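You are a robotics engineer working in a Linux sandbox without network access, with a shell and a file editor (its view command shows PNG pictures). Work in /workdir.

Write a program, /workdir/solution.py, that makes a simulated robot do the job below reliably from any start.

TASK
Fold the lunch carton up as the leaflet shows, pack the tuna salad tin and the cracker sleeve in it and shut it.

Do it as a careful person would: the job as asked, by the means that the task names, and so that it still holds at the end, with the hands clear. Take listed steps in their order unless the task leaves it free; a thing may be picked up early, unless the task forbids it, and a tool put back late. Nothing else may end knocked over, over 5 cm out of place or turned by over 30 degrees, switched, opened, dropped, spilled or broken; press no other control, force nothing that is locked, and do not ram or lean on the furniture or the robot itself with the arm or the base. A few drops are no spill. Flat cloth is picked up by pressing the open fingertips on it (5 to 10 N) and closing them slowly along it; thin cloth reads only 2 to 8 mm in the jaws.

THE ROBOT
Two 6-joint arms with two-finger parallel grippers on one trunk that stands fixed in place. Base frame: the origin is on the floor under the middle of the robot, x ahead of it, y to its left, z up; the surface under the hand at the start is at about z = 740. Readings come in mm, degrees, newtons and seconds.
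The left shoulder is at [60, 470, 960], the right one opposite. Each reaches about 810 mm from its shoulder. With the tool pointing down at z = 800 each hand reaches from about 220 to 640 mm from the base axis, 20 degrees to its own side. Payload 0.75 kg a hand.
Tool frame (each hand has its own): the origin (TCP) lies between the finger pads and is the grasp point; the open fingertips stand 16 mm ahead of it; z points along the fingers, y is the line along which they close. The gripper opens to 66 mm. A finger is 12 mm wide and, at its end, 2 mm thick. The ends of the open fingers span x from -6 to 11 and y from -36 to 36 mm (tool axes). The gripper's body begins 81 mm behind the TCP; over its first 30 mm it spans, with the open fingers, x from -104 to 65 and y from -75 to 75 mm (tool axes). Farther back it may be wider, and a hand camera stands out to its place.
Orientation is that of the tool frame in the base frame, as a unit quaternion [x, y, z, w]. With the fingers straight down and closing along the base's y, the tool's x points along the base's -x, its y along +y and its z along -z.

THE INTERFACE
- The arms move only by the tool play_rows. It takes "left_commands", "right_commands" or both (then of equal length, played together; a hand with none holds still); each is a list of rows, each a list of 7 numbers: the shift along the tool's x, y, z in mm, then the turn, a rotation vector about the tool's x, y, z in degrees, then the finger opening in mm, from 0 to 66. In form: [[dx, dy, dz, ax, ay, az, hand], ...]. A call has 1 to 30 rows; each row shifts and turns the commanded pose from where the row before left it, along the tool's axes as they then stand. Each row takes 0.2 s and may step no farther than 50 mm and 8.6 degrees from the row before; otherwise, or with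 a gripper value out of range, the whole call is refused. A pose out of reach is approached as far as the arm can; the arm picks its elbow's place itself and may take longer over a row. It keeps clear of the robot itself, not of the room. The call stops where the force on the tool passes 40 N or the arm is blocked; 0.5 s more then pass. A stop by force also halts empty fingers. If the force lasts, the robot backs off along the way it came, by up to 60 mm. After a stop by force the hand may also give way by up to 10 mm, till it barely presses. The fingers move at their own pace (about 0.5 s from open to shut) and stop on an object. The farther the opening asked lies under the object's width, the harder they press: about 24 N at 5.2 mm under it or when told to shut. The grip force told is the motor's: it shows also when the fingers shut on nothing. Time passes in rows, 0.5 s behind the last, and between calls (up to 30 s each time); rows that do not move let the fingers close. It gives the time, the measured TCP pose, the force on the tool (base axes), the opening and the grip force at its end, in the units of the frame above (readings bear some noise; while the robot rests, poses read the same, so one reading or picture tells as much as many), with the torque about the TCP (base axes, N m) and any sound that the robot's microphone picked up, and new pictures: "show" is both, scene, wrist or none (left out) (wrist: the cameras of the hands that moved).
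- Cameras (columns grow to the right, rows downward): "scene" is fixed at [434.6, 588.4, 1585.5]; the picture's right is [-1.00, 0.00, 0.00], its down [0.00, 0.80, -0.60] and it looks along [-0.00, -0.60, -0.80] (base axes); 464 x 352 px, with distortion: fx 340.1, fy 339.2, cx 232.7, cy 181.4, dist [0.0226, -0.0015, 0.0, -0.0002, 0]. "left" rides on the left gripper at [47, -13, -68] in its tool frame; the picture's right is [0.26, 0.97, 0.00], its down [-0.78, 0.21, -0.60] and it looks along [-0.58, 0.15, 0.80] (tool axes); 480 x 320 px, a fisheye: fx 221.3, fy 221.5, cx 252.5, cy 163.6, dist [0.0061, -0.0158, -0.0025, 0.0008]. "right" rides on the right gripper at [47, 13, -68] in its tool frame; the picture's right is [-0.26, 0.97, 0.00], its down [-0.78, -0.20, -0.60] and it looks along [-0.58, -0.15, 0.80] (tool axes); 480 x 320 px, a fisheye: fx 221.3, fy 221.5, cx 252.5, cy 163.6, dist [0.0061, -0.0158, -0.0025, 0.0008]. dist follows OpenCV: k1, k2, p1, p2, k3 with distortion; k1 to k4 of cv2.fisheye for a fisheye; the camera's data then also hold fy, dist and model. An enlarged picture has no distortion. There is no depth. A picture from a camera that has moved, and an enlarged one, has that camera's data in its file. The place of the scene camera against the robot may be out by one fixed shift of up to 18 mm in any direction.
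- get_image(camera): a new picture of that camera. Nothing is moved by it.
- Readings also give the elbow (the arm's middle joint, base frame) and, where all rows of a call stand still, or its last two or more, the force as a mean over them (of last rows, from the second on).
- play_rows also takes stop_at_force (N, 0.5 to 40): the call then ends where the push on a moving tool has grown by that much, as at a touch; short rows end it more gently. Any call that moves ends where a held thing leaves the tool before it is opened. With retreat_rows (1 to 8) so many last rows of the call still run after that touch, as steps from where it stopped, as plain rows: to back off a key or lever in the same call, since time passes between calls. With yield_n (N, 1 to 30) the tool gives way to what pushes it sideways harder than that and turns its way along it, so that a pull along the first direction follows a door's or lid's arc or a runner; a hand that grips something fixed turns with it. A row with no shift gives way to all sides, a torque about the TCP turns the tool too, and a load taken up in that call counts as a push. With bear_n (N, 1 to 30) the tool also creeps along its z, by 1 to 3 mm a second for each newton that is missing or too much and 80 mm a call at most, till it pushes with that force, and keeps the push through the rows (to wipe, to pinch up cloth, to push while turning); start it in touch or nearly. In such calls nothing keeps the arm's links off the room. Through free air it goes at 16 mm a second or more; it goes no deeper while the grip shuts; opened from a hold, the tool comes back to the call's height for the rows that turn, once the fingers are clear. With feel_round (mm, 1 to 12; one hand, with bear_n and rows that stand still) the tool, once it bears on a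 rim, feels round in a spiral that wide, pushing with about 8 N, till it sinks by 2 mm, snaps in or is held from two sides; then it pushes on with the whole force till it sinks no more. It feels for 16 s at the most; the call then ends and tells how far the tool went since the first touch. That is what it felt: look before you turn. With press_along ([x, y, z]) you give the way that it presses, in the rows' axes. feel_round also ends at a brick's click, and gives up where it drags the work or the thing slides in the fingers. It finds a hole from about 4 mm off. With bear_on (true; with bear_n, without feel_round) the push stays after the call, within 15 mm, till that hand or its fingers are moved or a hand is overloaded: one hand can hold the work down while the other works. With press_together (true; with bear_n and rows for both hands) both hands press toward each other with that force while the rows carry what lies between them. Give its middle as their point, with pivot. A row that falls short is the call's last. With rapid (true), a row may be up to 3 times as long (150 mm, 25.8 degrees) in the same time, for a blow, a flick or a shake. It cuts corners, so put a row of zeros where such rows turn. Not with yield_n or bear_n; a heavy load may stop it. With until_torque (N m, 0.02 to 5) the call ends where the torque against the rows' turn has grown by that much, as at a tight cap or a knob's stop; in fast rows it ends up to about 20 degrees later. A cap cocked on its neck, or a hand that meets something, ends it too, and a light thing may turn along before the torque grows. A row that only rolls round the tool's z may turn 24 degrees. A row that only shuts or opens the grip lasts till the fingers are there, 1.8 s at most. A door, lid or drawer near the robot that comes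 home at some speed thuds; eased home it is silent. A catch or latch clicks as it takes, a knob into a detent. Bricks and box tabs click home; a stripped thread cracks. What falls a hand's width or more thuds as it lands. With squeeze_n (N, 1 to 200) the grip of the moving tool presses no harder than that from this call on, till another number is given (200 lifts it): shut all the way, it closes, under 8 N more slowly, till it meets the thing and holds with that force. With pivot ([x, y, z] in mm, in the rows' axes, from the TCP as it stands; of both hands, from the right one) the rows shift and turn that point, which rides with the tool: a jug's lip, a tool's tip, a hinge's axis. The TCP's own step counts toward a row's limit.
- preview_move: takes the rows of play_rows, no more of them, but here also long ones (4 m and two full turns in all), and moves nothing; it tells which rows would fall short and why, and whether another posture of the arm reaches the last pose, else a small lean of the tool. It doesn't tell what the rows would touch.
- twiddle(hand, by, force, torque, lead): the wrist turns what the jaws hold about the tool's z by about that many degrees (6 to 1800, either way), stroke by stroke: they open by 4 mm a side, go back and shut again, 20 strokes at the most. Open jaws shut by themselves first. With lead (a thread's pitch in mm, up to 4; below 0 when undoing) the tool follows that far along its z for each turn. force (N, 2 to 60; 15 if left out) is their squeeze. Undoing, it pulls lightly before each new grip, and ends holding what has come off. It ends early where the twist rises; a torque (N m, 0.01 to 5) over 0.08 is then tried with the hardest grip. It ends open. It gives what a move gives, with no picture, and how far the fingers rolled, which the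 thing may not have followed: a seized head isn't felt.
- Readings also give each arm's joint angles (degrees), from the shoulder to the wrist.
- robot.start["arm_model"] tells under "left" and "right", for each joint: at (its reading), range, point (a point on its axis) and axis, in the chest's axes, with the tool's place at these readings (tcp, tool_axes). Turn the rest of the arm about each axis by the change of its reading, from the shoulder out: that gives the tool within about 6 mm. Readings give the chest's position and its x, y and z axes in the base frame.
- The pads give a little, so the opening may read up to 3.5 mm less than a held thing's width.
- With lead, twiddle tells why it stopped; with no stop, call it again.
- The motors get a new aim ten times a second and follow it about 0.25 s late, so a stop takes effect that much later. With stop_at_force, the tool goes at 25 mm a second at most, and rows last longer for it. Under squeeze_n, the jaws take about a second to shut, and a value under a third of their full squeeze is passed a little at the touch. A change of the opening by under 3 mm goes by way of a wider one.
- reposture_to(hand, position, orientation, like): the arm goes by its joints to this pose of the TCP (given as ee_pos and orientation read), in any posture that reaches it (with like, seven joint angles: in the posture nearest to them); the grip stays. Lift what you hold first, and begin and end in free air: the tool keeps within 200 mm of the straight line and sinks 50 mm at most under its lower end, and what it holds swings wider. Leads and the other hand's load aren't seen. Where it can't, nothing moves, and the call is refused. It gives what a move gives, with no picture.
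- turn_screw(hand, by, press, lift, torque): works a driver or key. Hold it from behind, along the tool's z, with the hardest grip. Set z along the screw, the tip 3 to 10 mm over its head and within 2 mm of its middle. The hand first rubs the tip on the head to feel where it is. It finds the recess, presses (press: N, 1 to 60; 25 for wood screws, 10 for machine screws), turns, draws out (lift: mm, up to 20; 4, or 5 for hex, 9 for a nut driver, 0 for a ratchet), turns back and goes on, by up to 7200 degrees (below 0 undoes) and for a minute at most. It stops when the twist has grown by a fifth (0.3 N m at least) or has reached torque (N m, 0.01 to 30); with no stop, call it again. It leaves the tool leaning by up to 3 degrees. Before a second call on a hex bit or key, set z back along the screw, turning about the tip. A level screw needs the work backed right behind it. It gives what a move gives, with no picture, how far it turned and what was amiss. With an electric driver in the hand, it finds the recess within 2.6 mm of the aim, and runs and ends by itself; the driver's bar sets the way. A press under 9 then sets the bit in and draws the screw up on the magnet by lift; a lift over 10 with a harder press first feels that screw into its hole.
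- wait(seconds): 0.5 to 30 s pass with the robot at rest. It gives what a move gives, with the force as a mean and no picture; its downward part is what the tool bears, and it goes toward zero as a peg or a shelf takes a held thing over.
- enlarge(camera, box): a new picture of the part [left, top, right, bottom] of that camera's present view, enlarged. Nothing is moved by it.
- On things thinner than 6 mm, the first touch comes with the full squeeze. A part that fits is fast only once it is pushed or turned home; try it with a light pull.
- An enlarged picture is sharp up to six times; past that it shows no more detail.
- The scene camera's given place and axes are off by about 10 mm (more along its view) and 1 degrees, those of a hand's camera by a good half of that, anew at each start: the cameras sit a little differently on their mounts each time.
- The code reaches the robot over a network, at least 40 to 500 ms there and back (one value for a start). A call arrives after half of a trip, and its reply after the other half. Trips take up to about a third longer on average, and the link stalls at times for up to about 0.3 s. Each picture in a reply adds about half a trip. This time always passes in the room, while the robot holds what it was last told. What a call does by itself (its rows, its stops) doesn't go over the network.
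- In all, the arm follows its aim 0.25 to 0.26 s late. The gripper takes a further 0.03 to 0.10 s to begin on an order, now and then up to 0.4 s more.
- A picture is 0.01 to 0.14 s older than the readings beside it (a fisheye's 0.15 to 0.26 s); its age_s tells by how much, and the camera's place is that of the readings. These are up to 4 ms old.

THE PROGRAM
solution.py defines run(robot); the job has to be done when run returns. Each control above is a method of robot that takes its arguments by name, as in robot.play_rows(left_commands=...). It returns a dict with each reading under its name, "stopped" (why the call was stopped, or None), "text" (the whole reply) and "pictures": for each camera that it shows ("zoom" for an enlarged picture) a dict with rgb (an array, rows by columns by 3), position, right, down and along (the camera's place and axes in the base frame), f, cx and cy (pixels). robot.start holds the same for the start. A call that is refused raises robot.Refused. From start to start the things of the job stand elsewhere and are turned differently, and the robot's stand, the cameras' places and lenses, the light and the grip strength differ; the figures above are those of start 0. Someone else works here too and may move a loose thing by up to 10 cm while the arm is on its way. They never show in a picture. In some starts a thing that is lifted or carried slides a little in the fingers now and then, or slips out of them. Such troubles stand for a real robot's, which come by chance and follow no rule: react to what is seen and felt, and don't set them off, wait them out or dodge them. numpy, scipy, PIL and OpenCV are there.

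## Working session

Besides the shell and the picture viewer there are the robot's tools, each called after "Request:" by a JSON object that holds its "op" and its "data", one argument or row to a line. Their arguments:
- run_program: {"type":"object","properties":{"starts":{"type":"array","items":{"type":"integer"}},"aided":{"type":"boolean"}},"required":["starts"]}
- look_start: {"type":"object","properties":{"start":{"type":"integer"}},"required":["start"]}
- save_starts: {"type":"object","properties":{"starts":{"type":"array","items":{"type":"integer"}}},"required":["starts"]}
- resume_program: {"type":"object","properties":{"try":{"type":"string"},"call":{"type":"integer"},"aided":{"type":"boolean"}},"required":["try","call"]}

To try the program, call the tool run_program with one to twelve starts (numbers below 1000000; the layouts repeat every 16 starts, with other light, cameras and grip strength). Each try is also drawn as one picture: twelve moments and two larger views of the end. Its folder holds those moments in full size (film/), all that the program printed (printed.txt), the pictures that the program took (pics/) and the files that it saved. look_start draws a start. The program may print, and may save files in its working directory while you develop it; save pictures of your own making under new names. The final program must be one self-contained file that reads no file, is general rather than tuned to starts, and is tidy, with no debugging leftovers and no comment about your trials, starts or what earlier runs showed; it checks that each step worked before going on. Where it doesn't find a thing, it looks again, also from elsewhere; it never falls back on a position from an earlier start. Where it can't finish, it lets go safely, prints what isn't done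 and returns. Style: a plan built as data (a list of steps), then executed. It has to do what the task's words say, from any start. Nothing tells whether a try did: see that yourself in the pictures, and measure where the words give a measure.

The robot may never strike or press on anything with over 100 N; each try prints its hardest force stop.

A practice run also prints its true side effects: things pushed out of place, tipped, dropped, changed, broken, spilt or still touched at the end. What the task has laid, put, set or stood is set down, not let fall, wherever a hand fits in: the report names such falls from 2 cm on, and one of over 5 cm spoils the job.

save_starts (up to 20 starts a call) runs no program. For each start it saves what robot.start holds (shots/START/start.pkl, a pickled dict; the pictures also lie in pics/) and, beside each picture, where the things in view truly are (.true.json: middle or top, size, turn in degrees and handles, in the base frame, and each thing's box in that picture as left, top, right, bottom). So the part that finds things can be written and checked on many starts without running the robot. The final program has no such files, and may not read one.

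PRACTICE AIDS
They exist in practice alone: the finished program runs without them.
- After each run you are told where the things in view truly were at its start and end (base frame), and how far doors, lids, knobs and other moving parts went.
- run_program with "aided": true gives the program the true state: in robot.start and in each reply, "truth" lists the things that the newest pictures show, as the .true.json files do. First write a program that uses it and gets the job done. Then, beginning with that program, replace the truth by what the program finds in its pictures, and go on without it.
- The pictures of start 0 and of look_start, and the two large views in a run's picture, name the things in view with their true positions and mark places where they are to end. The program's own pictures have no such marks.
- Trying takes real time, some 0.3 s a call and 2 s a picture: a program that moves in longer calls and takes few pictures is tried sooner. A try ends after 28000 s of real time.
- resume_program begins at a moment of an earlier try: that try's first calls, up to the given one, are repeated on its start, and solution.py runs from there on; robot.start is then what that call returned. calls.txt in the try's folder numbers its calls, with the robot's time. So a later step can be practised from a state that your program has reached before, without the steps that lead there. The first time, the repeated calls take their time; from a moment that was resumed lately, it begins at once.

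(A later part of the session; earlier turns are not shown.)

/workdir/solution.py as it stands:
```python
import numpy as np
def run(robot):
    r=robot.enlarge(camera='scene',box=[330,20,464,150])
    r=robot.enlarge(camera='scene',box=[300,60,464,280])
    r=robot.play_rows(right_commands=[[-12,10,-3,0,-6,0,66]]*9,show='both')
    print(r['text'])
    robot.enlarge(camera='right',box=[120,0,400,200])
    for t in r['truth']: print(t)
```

View /workdir/runs/002_start1/film.png

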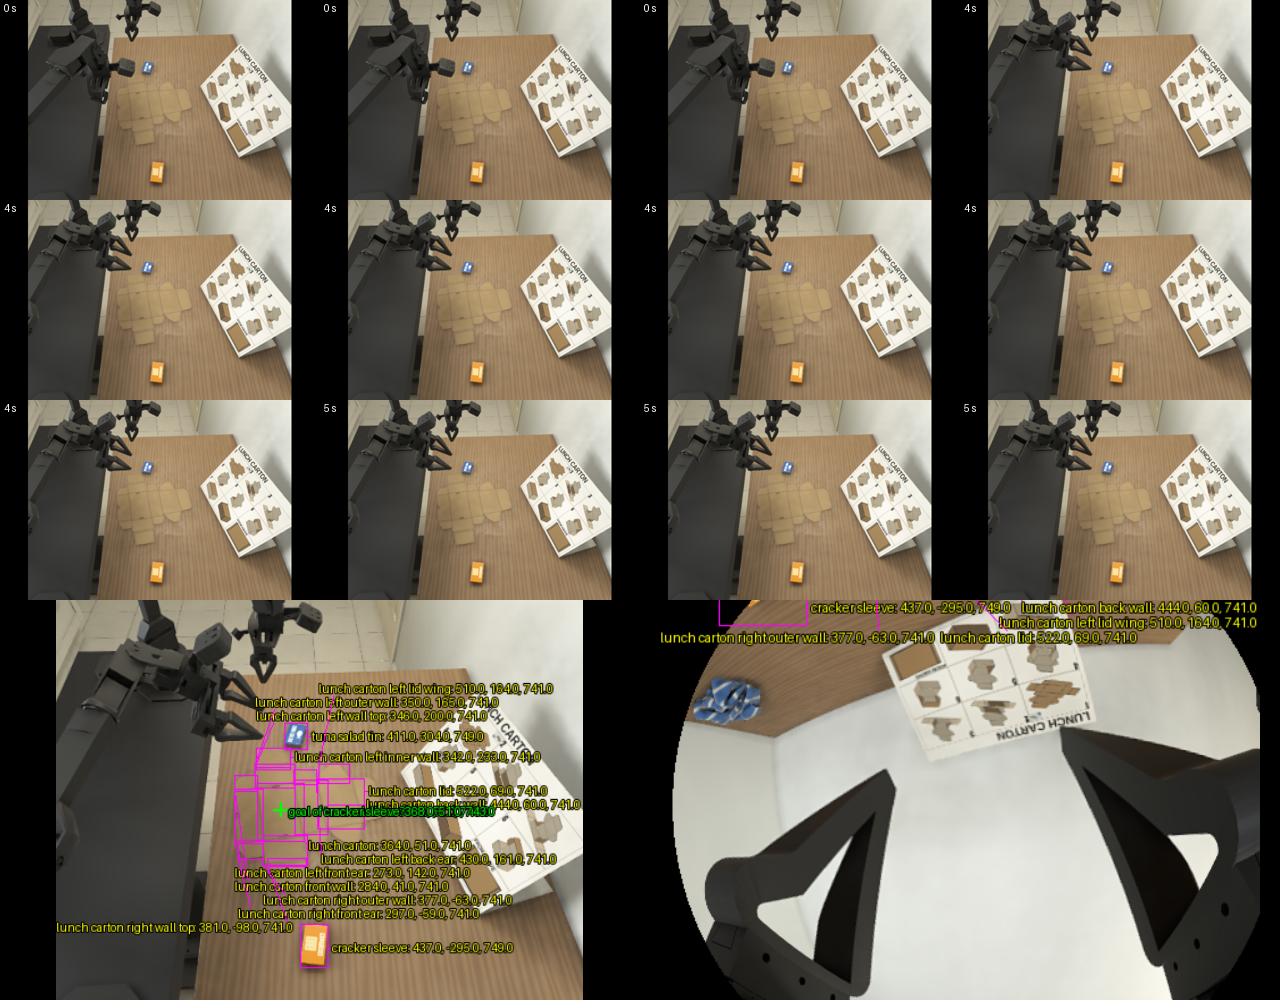

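```bash
cd /workdir; cat > lib0.py <<'E'
import numpy as np, cv2, pickle
from scipy.spatial.transform import Rotation as Rot, Slerp
DOWN=Rot.from_quat([0,1,0,0])
def RZ(a): return Rot.from_euler('z',a,degrees=True)
def RY(a): return Rot.from_euler('y',a,degrees=True)
def RX(a): return Rot.from_euler('x',a,degrees=True)
class Bot:
    def __init__(s,robot):
        s.r=robot; s.last=robot.start
        s.p={h:np.array(s.last[h+'_ee_pos'],float) for h in('left','right')}
        s.R={h:Rot.from_quat(s.last[h+'_orientation']) for h in('left','right')}
        s.g={h:66. for h in('left','right')}
    def move(s,h,p,R,g=None,step=30,**kw):
        p=np.array(p,float)
        if g is not None: s.g[h]=g
        n=int(np.ceil(max(np.linalg.norm(p-s.p[h])/step,np.degrees((s.R[h].inv()*R).magnitude())/8,1)))
        sl=Slerp([0,1],Rot.concatenate([s.R[h],R]))
        rows=[];p0=s.p[h];pp,RR=s.p[h],s.R[h]
        for i in range(1,n+1):
            q=p0+(p-p0)*i/n;Q=sl(i/n)
            rows.append([*RR.inv().apply(q-pp),*np.degrees((RR.inv()*Q).as_rotvec()),s.g[h]]);pp,RR=q,Q
        for i in range(0,n,30):
            s.last=s.r.play_rows(**{h+'_commands':[[float(x) for x in r] for r in rows[i:i+30]]},**kw)
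        s.p[h],s.R[h]=p,R
        print(h,p,np.array(s.last[h+'_ee_pos'])-p,np.degrees((Rot.from_quat(s.last[h+'_orientation'])*R.inv()).as_rotvec()).round(1),s.last['stopped'],s.last[h+'_contact_force'])
        return s.last
E
cat lib0.py > solution.py; cat >> solution.py <<'E'
def run(robot):
    b=Bot(robot)
    b.move('left',[300,400,1050],DOWN)
    b.move('right',[560,60,1020],RY(-30)*DOWN,show='both')
    for box in [[100,0,400,200],[150,0,270,80],[250,0,370,80],[150,60,270,140],[250,60,370,140],[150,120,270,200],[250,120,370,200]]:
        robot.enlarge(camera='right',box=box)
    b.move('right',[300,-400,1050],DOWN,show='both')
    robot.enlarge(camera='scene',box=[140,120,310,270])
    b.move('left',[400,50,1050],RY(30)*DOWN,show='both')
    robot.enlarge(camera='left',box=[100,0,400,300])
E
```

```text
(no output)
```

Request:
{"op": "run_program", "data": {
  "starts": [1],
  "aided": true
}}

```text
start 1: the program ran to its end; ended at 19 s after 13 calls; force stops 0; side effects: none; picture: runs/003_start1/film.png
truly, at the start (base frame, mm): lunch carton middle [364.0, 51.0, 741.0], turned -83.0 degrees; tuna salad tin middle [411.0, 304.0, 749.0], turned -104.0 degrees; lunch carton inside top [368.0, 51.0, 743.0], turned -83.0 degrees; cracker sleeve middle [437.0, -295.0, 749.0], turned -99.0 degrees; lunch carton left inner wall middle [342.0, 233.0, 741.0], turned to -0.0 degrees (shut 90.0, open 0.0); lunch carton left wall top middle [346.0, 200.0, 741.0], turned to -0.0 degrees (shut 90.0, open 0.0); lunch carton left outer wall middle [350.0, 165.0, 741.0], turned to -0.0 degrees (shut 90.0, open 0.0); lunch carton left back ear middle [430.0, 161.0, 741.0], turned to 0.0 degrees (shut 90.0, open 0.0); lunch carton right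 front ear middle [297.0, -59.0, 741.0], turned to -0.0 degrees (shut 90.0, open 0.0); lunch carton left front ear middle [273.0, 142.0, 741.0], turned to -0.0 degrees (shut 90.0, open 0.0); lunch carton right wall top middle [381.0, -98.0, 741.0], turned to -0.0 degrees (shut 90.0, open 0.0); lunch carton right outer wall middle [377.0, -63.0, 741.0], turned to -0.0 degrees (shut 90.0, open 0.0); lunch carton right inner wall middle [385.0, -132.0, 741.0], turned to -0.0 degrees (shut 90.0, open 0.0); lunch carton left lid wing middle [510.0, 164.0, 741.0], turned to 0.0 degrees (shut 90.0, open 0.0); lunch carton front wall middle [284.0, 41.0, 741.0], turned to 0.0 degrees (shut 90.0, open 0.0); lunch carton back wall middle [444.0, 60.0, 741.0], turned to -0.0 degrees (shut 90.0, open 0.0)
truly, at the end (base frame, mm): lunch carton middle [364.0, 51.0, 741.0], turned -83.0 degrees; tuna salad tin middle [411.0, 304.0, 749.0], turned -104.0 degrees; lunch carton inside top [368.0, 51.0, 743.0], turned -83.0 degrees; cracker sleeve middle [437.0, -295.0, 749.0], turned -99.0 degrees; lunch carton left outer wall middle [350.0, 165.0, 741.0], turned to -0.0 degrees (shut 90.0, open 0.0); lunch carton left back ear middle [430.0, 161.0, 741.0], turned to 0.0 degrees (shut 90.0, open 0.0); lunch carton left wall top middle [346.0, 200.0, 741.0], turned to -0.0 degrees (shut 90.0, open 0.0); lunch carton back wall middle [444.0, 60.0, 741.0], turned to -0.0 degrees (shut 90.0, open 0.0); lunch carton left front ear middle [273.0, 142.0, 741.0], turned to -0.0 degrees (shut 90.0, open 0.0); lunch carton left inner wall middle [342.0, 233.0, 741.0], turned to -0.0 degrees (shut 90.0, open 0.0); lunch carton left lid wing middle [510.0, 164.0, 741.0], turned to 0.0 degrees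 (shut 90.0, open 0.0); lunch carton front wall middle [284.0, 41.0, 741.0], turned to 0.0 degrees (shut 90.0, open 0.0); lunch carton lid middle [522.0, 69.0, 741.0], turned to -0.0 degrees (shut 90.0, open 0.0); lunch carton right back ear middle [454.0, -41.0, 741.0], turned to 0.0 degrees (shut 90.0, open 0.0); lunch carton right outer wall middle [377.0, -63.0, 741.0], turned to -0.0 degrees (shut 90.0, open 0.0); lunch carton right front ear middle [297.0, -59.0, 741.0], turned to -0.0 degrees (shut 90.0, open 0.0)
truly, parts that move: lunch carton left inner wall turns from 90 (shut) to 0 (open) degrees: -0 at the start, -0 to -0 on the way, -0 at the end; lunch carton left wall top turns from 90 (shut) to 0 (open) degrees: -0 at the start, -0 to -0 on the way, -0 at the end; lunch carton left outer wall turns from 90 (shut) to 0 (open) degrees: -0 at the start, -0 to -0 on the way, -0 at the end; lunch carton left back ear turns from 90 (shut) to 0 (open) degrees: 0 at the start, 0 to 0 on the way, 0 at the end; lunch carton right front ear turns from 90 (shut) to 0 (open) degrees: -0 at the start, -0 to -0 on the way, -0 at the end; lunch carton left front ear turns from 90 (shut) to 0 (open) degrees: -0 at the start, -0 to -0 on the way, -0 at the end; lunch carton right wall top turns from 90 (shut) to 0 (open) degrees: -0 at the start, -0 to -0 on the way, -0 at the end; lunch carton right outer wall turns from 90 (shut) to 0 (open) degrees: -0 at the start, -0 to -0 on the way, -0 at the end
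left [ 300.  400. 1050.] [ 1.4 -2.  -0.9] [-0.3 -0.1  0.3] None [4.2, -1.3, 2.6]
right [ 560.   60. 1020.] [-148.4  -85.    22.3] [-0.5 15.6  0.2] None [-3.0, -2.9, -1.0]
right [ 300. -400. 1050.] [-127.3  -85.7   92.8] [ 0.6 15.3  0.5] None [2.4, 0.8, 1.6]
left [ 400.   50. 1050.] [-16.   71.3  -0.7] [ 0.  -6.   0.1] None [-9.6, 8.3, -4.9]
```

```bash
cd /workdir; cat > mont.py <<'E'
import sys,cv2,numpy as np,glob,os
def mont(files,out,cols=3,scale=1.0):
    ims=[cv2.imread(f) for f in files]
    H=max(i.shape[0] for i in ims);W=max(i.shape[1] for i in ims)
    rows=(len(ims)+cols-1)//cols
    M=np.zeros((rows*H,cols*W,3),np.uint8)
    for k,(f,i) in enumerate(zip(files,ims)):
        i=i.copy();cv2.putText(i,os.path.basename(f)[:-4],(3,14),0,0.5,(0,255,0),1)
        M[k//cols*H:k//cols*H+i.shape[0],k%cols*W:k%cols*W+i.shape[1]]=i
    if scale!=1: M=cv2.resize(M,None,fx=scale,fy=scale,interpolation=cv2.INTER_CUBIC if scale>1 else cv2.INTER_AREA)
    cv2.imwrite(out,M)
if __name__=='__main__':
    mont(sys.argv[3:],'v/m.png',int(sys.argv[1]),float(sys.argv[2]))
E
ls runs/003_start1/pics/*.png; python3 mont.py 4 1 $(ls runs/003_start1/pics/*.png | grep -v 000_)
```

```text
runs/003_start1/pics/000_left.png
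runs/003_start1/pics/000_right.png
runs/003_start1/pics/000_scene.png
runs/003_start1/pics/002_right.png
runs/003_start1/pics/002_scene.png
runs/003_start1/pics/003_zoom.png
runs/003_start1/pics/004_zoom.png
runs/003_start1/pics/005_zoom.png
runs/003_start1/pics/006_zoom.png
runs/003_start1/pics/007_zoom.png
runs/003_start1/pics/008_zoom.png
runs/003_start1/pics/009_zoom.png
runs/003_start1/pics/010_right.png
runs/003_start1/pics/010_scene.png
runs/003_start1/pics/011_zoom.png
runs/003_start1/pics/012_left.png
runs/003_start1/pics/012_scene.png
runs/003_start1/pics/013_zoom.png
```

View /workdir/v/m.png

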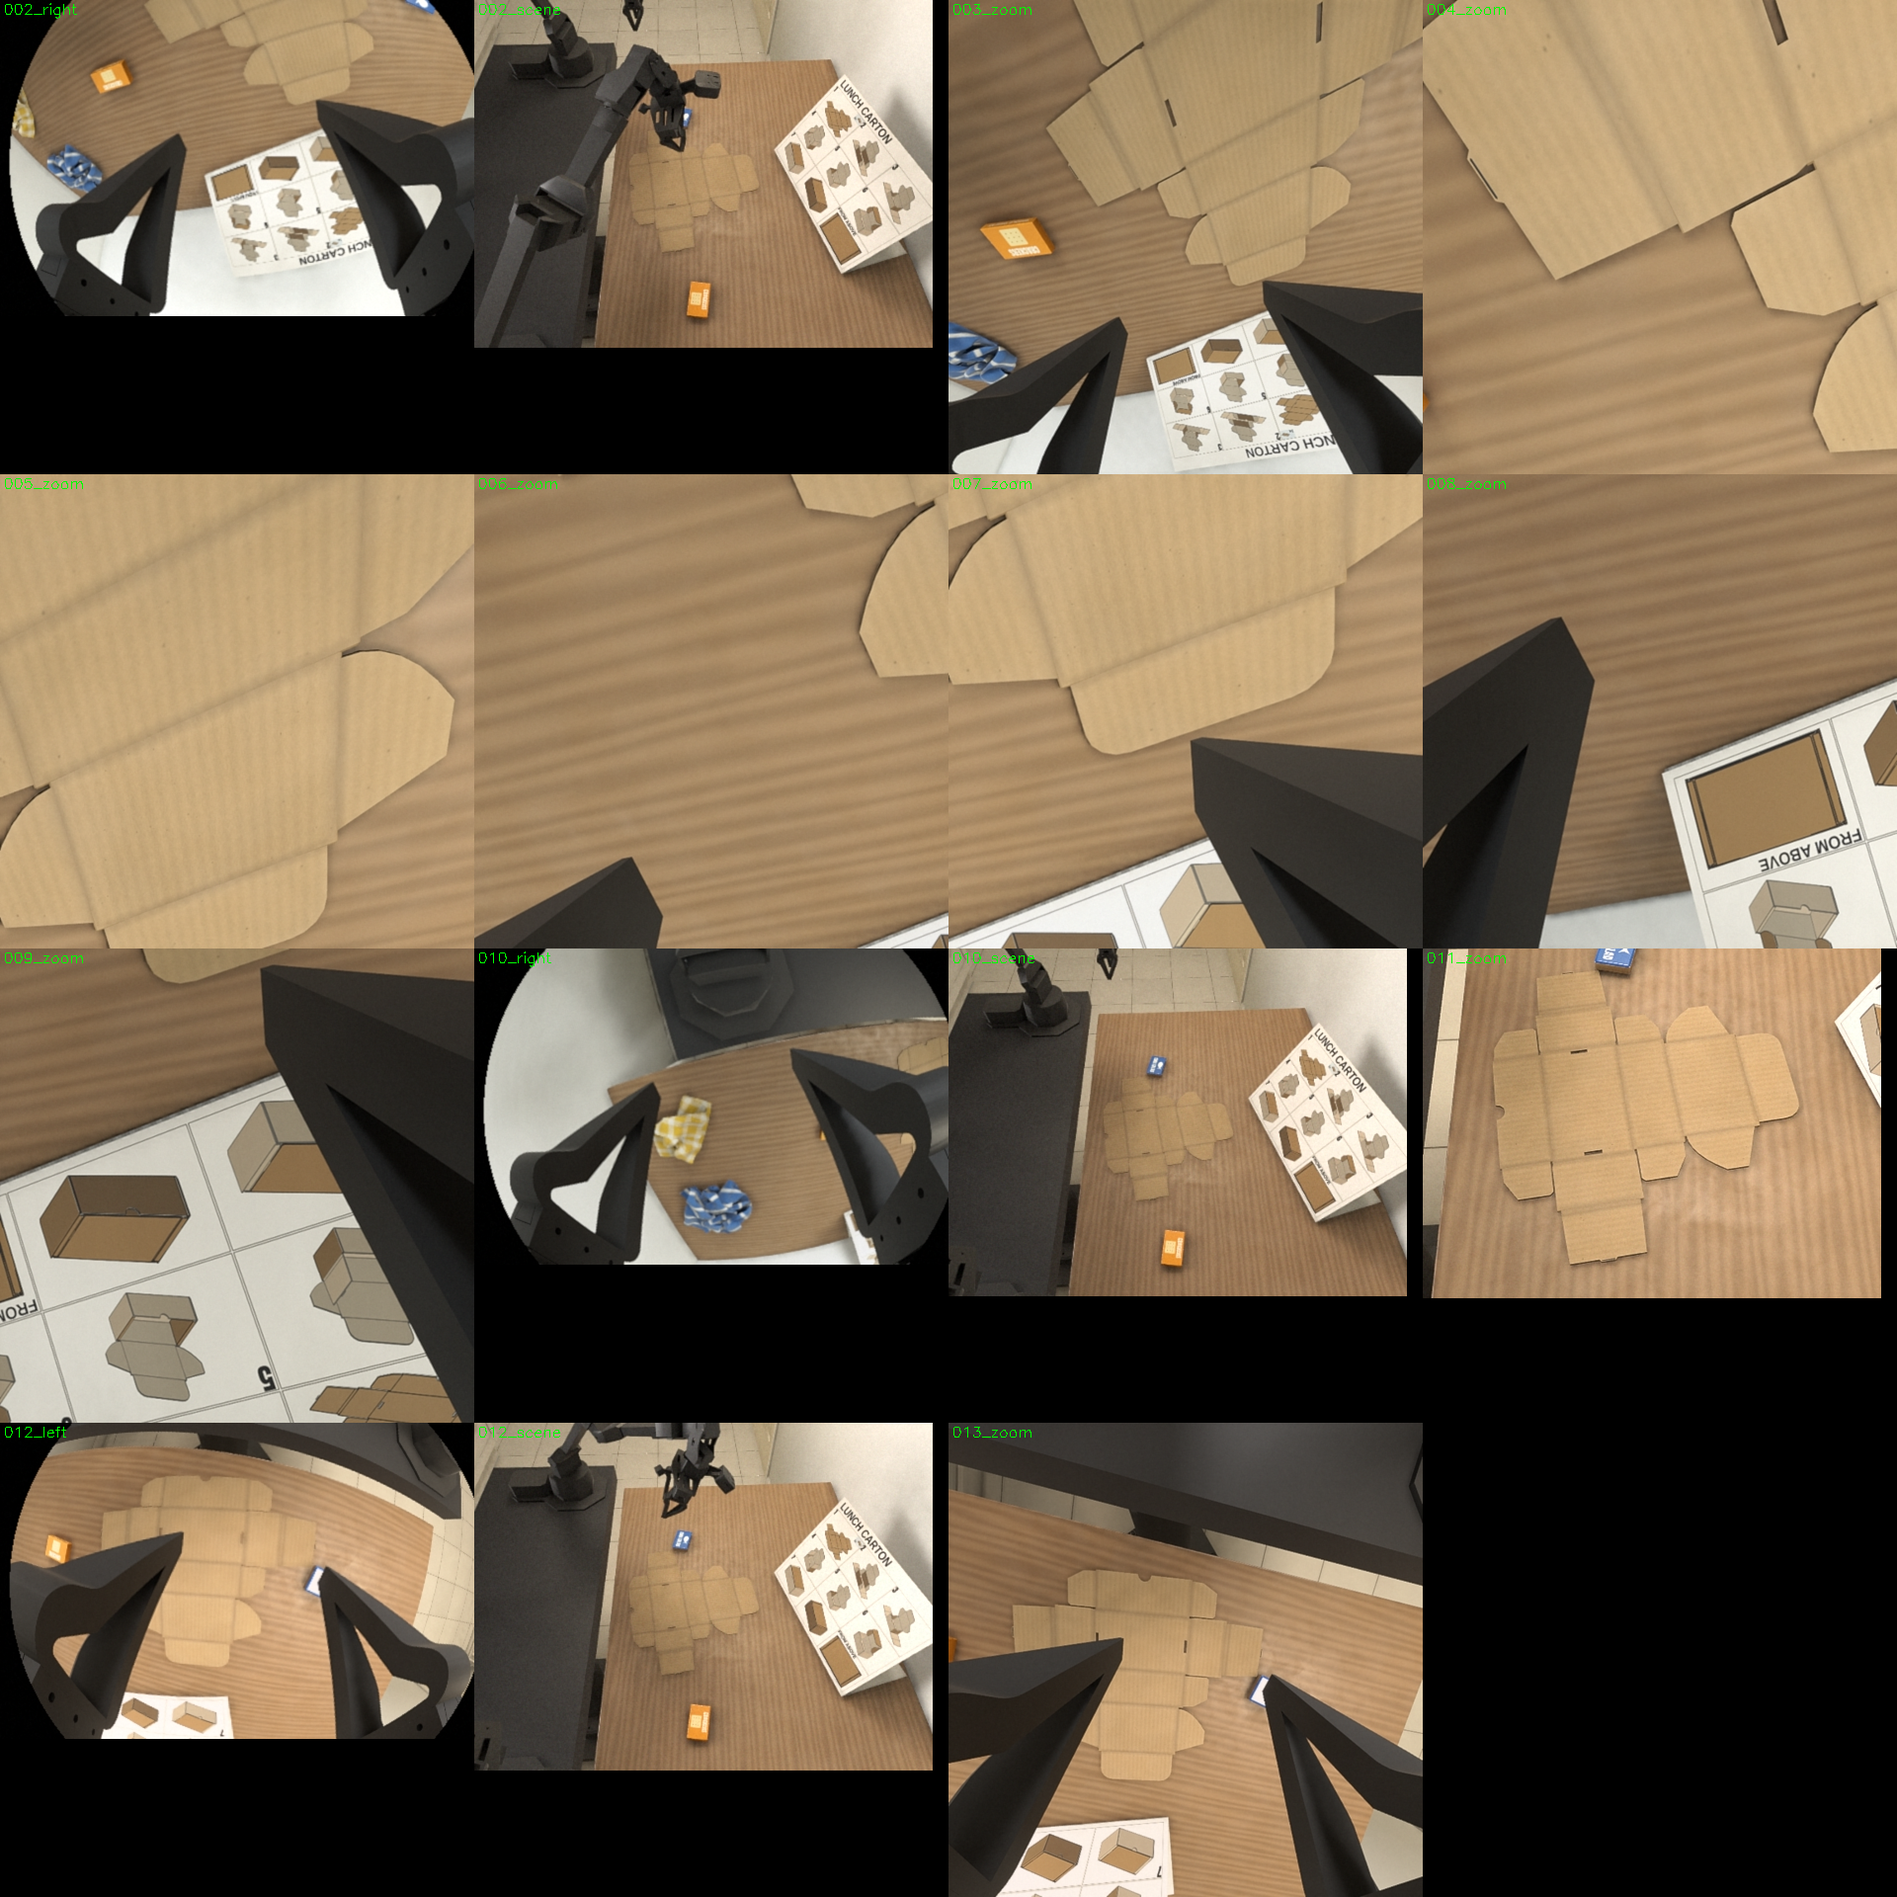

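```bash
cd /workdir; cat > solution.py <<'E'
import numpy as np
def run(robot):
    r=robot.play_rows(right_commands=[[-16,10,0,0,-5,0,66]]*9,show='both')
    for y in (10,50,90):
      for x in (190,240,290):
        robot.enlarge(camera='right',box=[x,y,x+80,y+80])
E
```

```text
(no output)
```

Request:
{"op": "run_program", "data": {
  "starts": [1],
  "aided": true
}}

```text
start 1: the program ran to its end; ended at 8 s after 10 calls; force stops 0; side effects: none; picture: runs/004_start1/film.png
truly, at the start (base frame, mm): lunch carton middle [364.0, 51.0, 741.0], turned -83.0 degrees; tuna salad tin middle [411.0, 304.0, 749.0], turned -104.0 degrees; lunch carton inside top [368.0, 51.0, 743.0], turned -83.0 degrees; cracker sleeve middle [437.0, -295.0, 749.0], turned -99.0 degrees; lunch carton left inner wall middle [342.0, 233.0, 741.0], turned to -0.0 degrees (shut 90.0, open 0.0); lunch carton left wall top middle [346.0, 200.0, 741.0], turned to -0.0 degrees (shut 90.0, open 0.0); lunch carton left outer wall middle [350.0, 165.0, 741.0], turned to -0.0 degrees (shut 90.0, open 0.0); lunch carton left back ear middle [430.0, 161.0, 741.0], turned to 0.0 degrees (shut 90.0, open 0.0); lunch carton right front ear middle [297.0, -59.0, 741.0], turned to -0.0 degrees (shut 90.0, open 0.0); lunch carton left front ear middle [273.0, 142.0, 741.0], turned to -0.0 degrees (shut 90.0, open 0.0); lunch carton right wall top middle [381.0, -98.0, 741.0], turned to -0.0 degrees (shut 90.0, open 0.0); lunch carton right outer wall middle [377.0, -63.0, 741.0], turned to -0.0 degrees (shut 90.0, open 0.0); lunch carton right inner wall middle [385.0, -132.0, 741.0], turned to -0.0 degrees (shut 90.0, open 0.0); lunch carton left lid wing middle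 [510.0, 164.0, 741.0], turned to 0.0 degrees (shut 90.0, open 0.0); lunch carton front wall middle [284.0, 41.0, 741.0], turned to 0.0 degrees (shut 90.0, open 0.0); lunch carton back wall middle [444.0, 60.0, 741.0], turned to -0.0 degrees (shut 90.0, open 0.0)
truly, at the end (base frame, mm): lunch carton middle [364.0, 51.0, 741.0], turned -83.0 degrees; tuna salad tin middle [411.0, 304.0, 749.0], turned -104.0 degrees; lunch carton inside top [368.0, 51.0, 743.0], turned -83.0 degrees; cracker sleeve middle [437.0, -295.0, 749.0], turned -99.0 degrees; lunch carton left inner wall middle [342.0, 233.0, 741.0], turned to -0.0 degrees (shut 90.0, open 0.0); lunch carton left wall top middle [346.0, 200.0, 741.0], turned to -0.0 degrees (shut 90.0, open 0.0); lunch carton left outer wall middle [350.0, 165.0, 741.0], turned to -0.0 degrees (shut 90.0, open 0.0); lunch carton left back ear middle [430.0, 161.0, 741.0], turned to 0.0 degrees (shut 90.0, open 0.0); lunch carton left front ear middle [273.0, 142.0, 741.0], turned to -0.0 degrees (shut 90.0, open 0.0); lunch carton left lid wing middle [510.0, 164.0, 741.0], turned to 0.0 degrees (shut 90.0, open 0.0); lunch carton back wall middle [444.0, 60.0, 741.0], turned to -0.0 degrees (shut 90.0, open 0.0); lunch carton front wall middle [284.0, 41.0, 741.0], turned to 0.0 degrees (shut 90.0, open 0.0); lunch carton right outer wall middle [377.0, -63.0, 741.0], turned to -0.0 degrees (shut 90.0, open 0.0); lunch carton right back ear middle [454.0, -41.0, 741.0], turned to 0.0 degrees (shut 90.0, open 0.0); lunch carton right wall top middle [381.0, -98.0, 741.0], turned to -0.0 degrees (shut 90.0, open 0.0); lunch carton lid middle [522.0, 69.0, 741.0], turned to -0.0 degrees (shut 90.0, open 0.0)
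truly, parts that move: lunch carton left inner wall turns from 90 (shut) to 0 (open) degrees: -0 at the start, -0 to -0 on the way, -0 at the end; lunch carton left wall top turns from 90 (shut) to 0 (open) degrees: -0 at the start, -0 to -0 on the way, -0 at the end; lunch carton left outer wall turns from 90 (shut) to 0 (open) degrees: -0 at the start, -0 to -0 on the way, -0 at the end; lunch carton left back ear turns from 90 (shut) to 0 (open) degrees: 0 at the start, 0 to 0 on the way, 0 at the end; lunch carton right front ear turns from 90 (shut) to 0 (open) degrees: -0 at the start, -0 to -0 on the way, -0 at the end; lunch carton left front ear turns from 90 (shut) to 0 (open) degrees: -0 at the start, -0 to -0 on the way, -0 at the end; lunch carton right wall top turns from 90 (shut) to 0 (open) degrees: -0 at the start, -0 to -0 on the way, -0 at the end; lunch carton right outer wall turns from 90 (shut) to 0 (open) degrees: -0 at the start, -0 to -0 on the way, -0 at the end
```

```bash
cd /workdir; python3 mont.py 3 1 $(ls runs/004_start1/pics/*zoom.png); python3 -c "
import cv2;cv2.imwrite('v/m.png',cv2.imread('v/m.png')[::-1,::-1])"
```

```text
(no output)
```

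View /workdir/v/m.png

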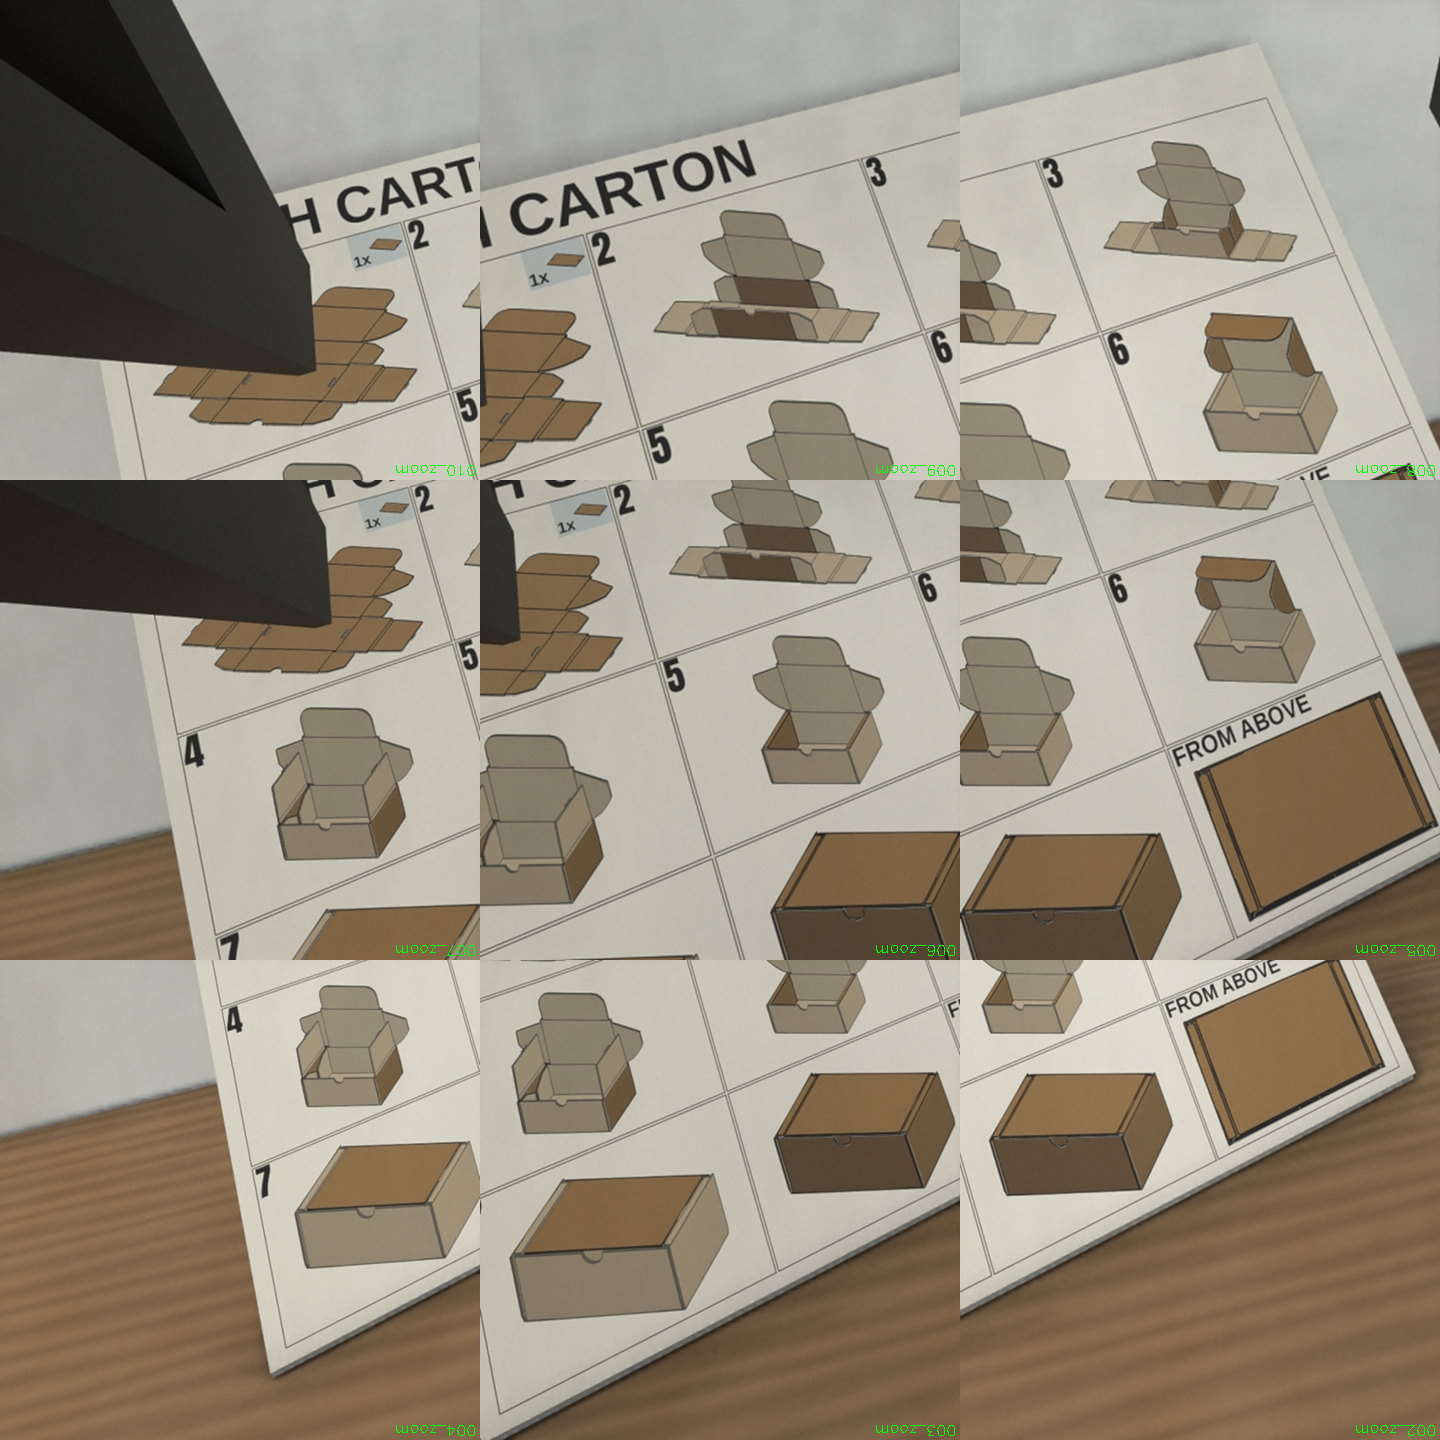

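```bash
cd /workdir; which gcc g++ cc clang; pip list 2>/dev/null; python3 -c "
import json,pickle,numpy as np,collections
A=collections.defaultdict(list)
for i in range(16):
    T={}
    for c in ['scene','left','right']:
        for t in json.load(open(f'shots/{i}/pics/000_{c}.true.json'))['things']: T[t['name']]=t
    c=np.array(T['lunch carton']['centre'])
    try: d=np.array(T['lunch carton left inner wall']['centre'])-T['lunch carton right inner wall']['centre']
    except: continue
    a=np.arctan2(d[1],d[0])-np.pi/2
    R=np.array([[np.cos(a),np.sin(a),0],[-np.sin(a),np.cos(a),0],[0,0,1]])
    for n,t in T.items():
        if 'pivot' in t: A[n].append(np.r_[R@(t['centre']-c),R@(t['pivot']-c),R@(t.get('handles',[c])[0]-c)])
for n in sorted(A): print(n,len(A[n]),np.mean(A[n],0).round(1))
"

```

```text
lunch carton back wall 15 [80.7  0.   0.  48.9  0.   0.   0.   0.   0. ]
lunch carton front wall 13 [-80.   -0.    0.  -48.9  -0.    0.    0.    0.    0. ]
lunch carton left back ear 14 [ 78.9 101.3   0.   81.2  79.8   0.   75.2 117.    0. ]
lunch carton left front ear 9 [-79.2 101.2   0.  -81.4  79.8   0.  -75.6 117.    0. ]
lunch carton left inner wall 15 [-0.000e+00  1.838e+02  0.000e+00 -1.000e-01  1.531e+02  0.000e+00
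 -2.000e-01  2.072e+02  0.000e+00]
lunch carton left lid wing 8 [158.9  95.1   0.  157.7  72.1   0.  167.9 118.2   0. ]
lunch carton left outer wall 15 [-1.000e-01  1.151e+02  0.000e+00 -2.000e-01  8.330e+01  0.000e+00
  0.000e+00  0.000e+00  0.000e+00]
lunch carton left wall top 15 [-1.000e-01  1.498e+02  0.000e+00 -0.000e+00  1.464e+02  0.000e+00
  0.000e+00  0.000e+00  0.000e+00]
lunch carton lid 2 [ 1.597e+02  0.000e+00  0.000e+00  1.124e+02 -1.000e-01  0.000e+00
  0.000e+00  0.000e+00  0.000e+00]
lunch carton right back ear 13 [  79.1 -101.1    0.    81.4  -79.8    0.    75.4 -116.7    0. ]
lunch carton right front ear 14 [ -78.8 -101.4    0.   -81.2  -80.     0.   -75.1 -117.     0. ]
lunch carton right inner wall 15 [-0.000e+00 -1.838e+02  0.000e+00  2.000e-01 -1.530e+02  0.000e+00
  2.000e-01 -2.071e+02  0.000e+00]
lunch carton right lid wing 3 [ 159.2  -94.8    0.   157.7  -71.8    0.   168.2 -117.7    0. ]
lunch carton right outer wall 14 [ 1.00e-01 -1.15e+02  0.00e+00 -0.00e+00 -8.34e+01  0.00e+00  0.00e+00
  0.00e+00  0.00e+00]
lunch carton right wall top 14 [ 1.000e-01 -1.498e+02  0.000e+00  1.000e-01 -1.463e+02  0.000e+00
  0.000e+00  0.000e+00  0.000e+00]
lunch carton tuck flap 1 [235.   -0.3   0.  206.4  -0.    0.  255.   -0.3   0. ]which: no gcc in (/usr/local/sbin:/usr/local/bin:/usr/sbin:/usr/bin:/sbin:/bin)
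which: no g++ in (/usr/local/sbin:/usr/local/bin:/usr/sbin:/usr/bin:/sbin:/bin)
which: no cc in (/usr/local/sbin:/usr/local/bin:/usr/sbin:/usr/bin:/sbin:/bin)
which: no clang in (/usr/local/sbin:/usr/local/bin:/usr/sbin:/usr/bin:/sbin:/bin)
```

```bash
cd /workdir; cat lib0.py > solution.py; cat >> solution.py <<'E'
def proj(c,P):
    d=np.array(P,float)-c['position']; x,y,z=d@c['right'],d@c['down'],d@c['along']
    if c.get('model')=='fisheye':
        r=np.hypot(x,y);t=np.arctan2(r,z); return c['cx']+c['f']*t*x/r,c['cy']+c['f']*t*y/r
    return c['cx']+c['f']*x/z,c['cy']+c['f']*y/z
def run(robot):
    b=Bot(robot)
    b.move('left',[330,470,950],DOWN)
    b.move('right',[330,-470,950],DOWN)
    sc=robot.start['pictures']['scene']
    for P,w in (([420,60,742],85),([330,-30,742],42),([330,150,742],40),([500,150,742],40),([530,-10,742],42)):
        x,y=proj(sc,P); robot.enlarge(camera='scene',box=[x-w,y-w*.76,x+w,y+w*.76])
    b.move('right',[380,-120,860],DOWN)
    print(b.last['text'])
    r=b.move('left',[380,150,940],RZ(-75)*RY(-75)*DOWN,show='both')
    print(b.last['text'])
    x,y=proj(r['pictures']['left'],[380,-120,920]); print(x,y)
    x2,y2=proj(r['pictures']['left'],[380,-120,880])
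    for a,g in ((0,66),(45,66),(90,66),(90,0),(45,0),(0,0)):
        b.move('right',[380,-120,860],RZ(a)*DOWN,g)
        robot.wait(seconds=0.5)
        robot.enlarge(camera='left',box=[x-75,max(y-75,0),x+75,y+75])
        robot.enlarge(camera='left',box=[x2-40,y2-40,x2+40,y2+40])
E
```

```text
(no output)
```

Request:
{"op": "run_program", "data": {
  "starts": [1]
}}

```text
start 1: the program ran to its end; ended at 43 s after 33 calls; force stops 0; side effects: none; picture: runs/005_start1/film.png
truly, at the start (base frame, mm): lunch carton middle [364.0, 51.0, 741.0], turned -83.0 degrees; tuna salad tin middle [411.0, 304.0, 749.0], turned -104.0 degrees; lunch carton inside top [368.0, 51.0, 743.0], turned -83.0 degrees; cracker sleeve middle [437.0, -295.0, 749.0], turned -99.0 degrees; lunch carton left inner wall middle [342.0, 233.0, 741.0], turned to -0.0 degrees (shut 90.0, open 0.0); lunch carton left wall top middle [346.0, 200.0, 741.0], turned to -0.0 degrees (shut 90.0, open 0.0); lunch carton left outer wall middle [350.0, 165.0, 741.0], turned to -0.0 degrees (shut 90.0, open 0.0); lunch carton left back ear middle [430.0, 161.0, 741.0], turned to 0.0 degrees (shut 90.0, open 0.0); lunch carton right front ear middle [297.0, -59.0, 741.0], turned to -0.0 degrees (shut 90.0, open 0.0); lunch carton left front ear middle [273.0, 142.0, 741.0], turned to -0.0 degrees (shut 90.0, open 0.0); lunch carton right wall top middle [381.0, -98.0, 741.0], turned to -0.0 degrees (shut 90.0, open 0.0); lunch carton right outer wall middle [377.0, -63.0, 741.0], turned to -0.0 degrees (shut 90.0, open 0.0); lunch carton right inner wall middle [385.0, -132.0, 741.0], turned to -0.0 degrees (shut 90.0, open 0.0); lunch carton left lid wing middle [510.0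, 164.0, 741.0], turned to 0.0 degrees (shut 90.0, open 0.0); lunch carton front wall middle [284.0, 41.0, 741.0], turned to 0.0 degrees (shut 90.0, open 0.0); lunch carton back wall middle [444.0, 60.0, 741.0], turned to -0.0 degrees (shut 90.0, open 0.0)
truly, at the end (base frame, mm): lunch carton middle [364.0, 51.0, 741.0], turned -83.0 degrees; tuna salad tin middle [411.0, 304.0, 749.0], turned -104.0 degrees; lunch carton inside top [368.0, 51.0, 743.0], turned -83.0 degrees; cracker sleeve middle [437.0, -295.0, 749.0], turned -99.0 degrees; lunch carton right inner wall middle [385.0, -132.0, 741.0], turned to -0.0 degrees (shut 90.0, open 0.0); lunch carton right wall top middle [381.0, -98.0, 741.0], turned to -0.0 degrees (shut 90.0, open 0.0); lunch carton right outer wall middle [377.0, -63.0, 741.0], turned to -0.0 degrees (shut 90.0, open 0.0); lunch carton right front ear middle [297.0, -59.0, 741.0], turned to -0.0 degrees (shut 90.0, open 0.0); lunch carton right back ear middle [454.0, -41.0, 741.0], turned to 0.0 degrees (shut 90.0, open 0.0); lunch carton left back ear middle [430.0, 161.0, 741.0], turned to 0.0 degrees (shut 90.0, open 0.0); lunch carton right lid wing middle [533.0, -25.0, 741.0], turned to 0.0 degrees (shut 90.0, open 0.0); lunch carton left outer wall middle [350.0, 165.0, 741.0], turned to -0.0 degrees (shut 90.0, open 0.0); lunch carton front wall middle [284.0, 41.0, 741.0], turned to 0.0 degrees (shut 90.0, open 0.0); lunch carton left wall top middle [346.0, 200.0, 741.0], turned to -0.0 degrees (shut 90.0, open 0.0); lunch carton back wall middle [444.0, 60.0, 741.0], turned to -0.0 degrees (shut 90.0, open 0.0); lunch carton left inner wall middle [342.0, 233.0, 741.0], turned to -0.0 degrees (shut 90.0, open 0.0)
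truly, parts that move: lunch carton left inner wall turns from 90 (shut) to 0 (open) degrees: -0 at the start, -0 to -0 on the way, -0 at the end; lunch carton left wall top turns from 90 (shut) to 0 (open) degrees: -0 at the start, -0 to -0 on the way, -0 at the end; lunch carton left outer wall turns from 90 (shut) to 0 (open) degrees: -0 at the start, -0 to -0 on the way, -0 at the end; lunch carton left back ear turns from 90 (shut) to 0 (open) degrees: 0 at the start, 0 to 0 on the way, 0 at the end; lunch carton right front ear turns from 90 (shut) to 0 (open) degrees: -0 at the start, -0 to -0 on the way, -0 at the end; lunch carton left front ear turns from 90 (shut) to 0 (open) degrees: -0 at the start, -0 to -0 on the way, -0 at the end; lunch carton right wall top turns from 90 (shut) to 0 (open) degrees: -0 at the start, -0 to -0 on the way, -0 at the end; lunch carton right outer wall turns from 90 (shut) to 0 (open) degrees: -0 at the start, -0 to -0 on the way, -0 at the end
left [330. 470. 950.] [ 1.4 -2.6 -1.7] [-0.7  0.5  0.1] None [5.1, -0.1, 0.8]
right [ 330. -470.  950.] [-1.1  2.9 -0.6] [0.9 0.  0. ] None [0.2, 1.5, 1.8]
right [ 380. -120.  860.] [ 0.  -2.2  1.6] [0.5 0.5 0. ] None [-4.4, -6.2, 0.4]
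time: 12.7
left_ee_pos: [330.5, 467.4, 947.4]
left_orientation: [-0.001, 1.0, -0.007, -0.004]
left_contact_force: [4.3, -1.4, 1.1]
left_moment: [0.05, 0.05, 0.09]
left_finger_gap: 66.0
left_finger_force: 0.1
left_joint angles: [0.0, -11.9, 0.0, 125.3, 0.8, 67.1, -0.3]
left_elbow: [55.9, 469.9, 1266.0]
right_ee_pos: [380.0, -122.2, 861.6]
right_orientation: [0.0, 1.0, 0.004, -0.004]
right_contact_force: [-4.4, -6.2, 0.4]
right_moment: [0.05, 0.0, 0.05]
right_finger_gap: 66.0
right_finger_force: 0.0
right_joint angles: [47.1, 30.0, 0.0, 85.4, 0.7, 64.6, 46.7]
right_elbow: [197.1, -321.8, 1190.0]
right joints allow a turn about the tool's z of: [120.0, -220.0]
chest position: [0.0, -0.0, 959.9]
chest axes: [[1.0, 0.0, 0.0], [0.0, 1.0, 0.0], [0.0, 0.0, 1.0]]
left [380. 150. 940.] [1.6 1.2 0. ] [0.4 0.5 0.4] None [-3.2, 2.3, 2.0]
time: 16.2
left_ee_pos: [381.6, 151.2, 940.0]
left_orientation: [0.481, 0.634, -0.369, 0.48]
left_contact_force: [-3.2, 2.3, 2.0]
left_moment: [0.06, 0.06, 0.02]
left_finger_gap: 66.0
left_finger_force: 0.0
left_joint angles: [26.1, 13.5, 0.0, 131.1, 116.7, 54.1, -147.1]
left_elbow: [175.0, 413.9, 1237.9]
right_ee_pos: [380.7, -121.5, 861.7]
right_orientation: [0.0, 1.0, 0.004, -0.004]
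right_contact_force: [-3.1, -5.3, 0.2]
right_moment: [0.1, -0.04, 0.04]
right_finger_gap: 66.0
right_finger_force: 0.1
right_joint angles: [47.1, 30.2, 0.0, 85.1, 0.7, 64.8, 46.8]
right_elbow: [198.0, -322.2, 1189.0]
left joints allow a turn about the tool's z of: [20.0, -320.0]
chest position: [0.0, -0.0, 959.9]
chest axes: [[1.0, 0.0, 0.0], [0.0, 1.0, 0.0], [0.0, 0.0, 1.0]]
197.56619231162728 76.36059916395371
right [ 380. -120.  860.] [ 0.8 -1.3  1.7] [0.5 0.5 0. ] None [-3.2, -4.5, 0.0]
right [ 380. -120.  860.] [ 0.9 -0.5  1.7] [ 0.3  0.2 -1. ] None [1.5, 1.0, 0.9]
right [ 380. -120.  860.] [ 0.1 -0.3  1.2] [ 0.4  0.2 -1. ] None [-1.5, -1.1, 1.4]
right [ 380. -120.  860.] [-0.6 -1.1  0.8] [ 0.   0.5 -0.8] None [-5.2, -6.3, -0.6]
right [ 380. -120.  860.] [ 0.1 -0.2  0.9] [ 0.1  0.3 -0.1] None [-0.7, -1.5, 0.0]
right [ 380. -120.  860.] [0.4 0.6 0.5] [0.3 0.1 0.3] None [1.0, 1.6, 1.1]
```

```bash
cd /workdir; ls runs/005_start1/pics/*.png; python3 mont.py 4 1 $(ls runs/005_start1/pics/*zoom.png | tail -12)
```

```text
runs/005_start1/pics/000_left.png
runs/005_start1/pics/000_right.png
runs/005_start1/pics/000_scene.png
runs/005_start1/pics/004_zoom.png
runs/005_start1/pics/005_zoom.png
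runs/005_start1/pics/006_zoom.png
runs/005_start1/pics/007_zoom.png
runs/005_start1/pics/008_zoom.png
runs/005_start1/pics/011_left.png
runs/005_start1/pics/011_scene.png
runs/005_start1/pics/014_zoom.png
runs/005_start1/pics/015_zoom.png
runs/005_start1/pics/019_zoom.png
runs/005_start1/pics/020_zoom.png
runs/005_start1/pics/024_zoom.png
runs/005_start1/pics/025_zoom.png
runs/005_start1/pics/028_zoom.png
runs/005_start1/pics/029_zoom.png
runs/005_start1/pics/033_zoom.png
runs/005_start1/pics/034_zoom.png
runs/005_start1/pics/038_zoom.png
runs/005_start1/pics/039_zoom.png
```

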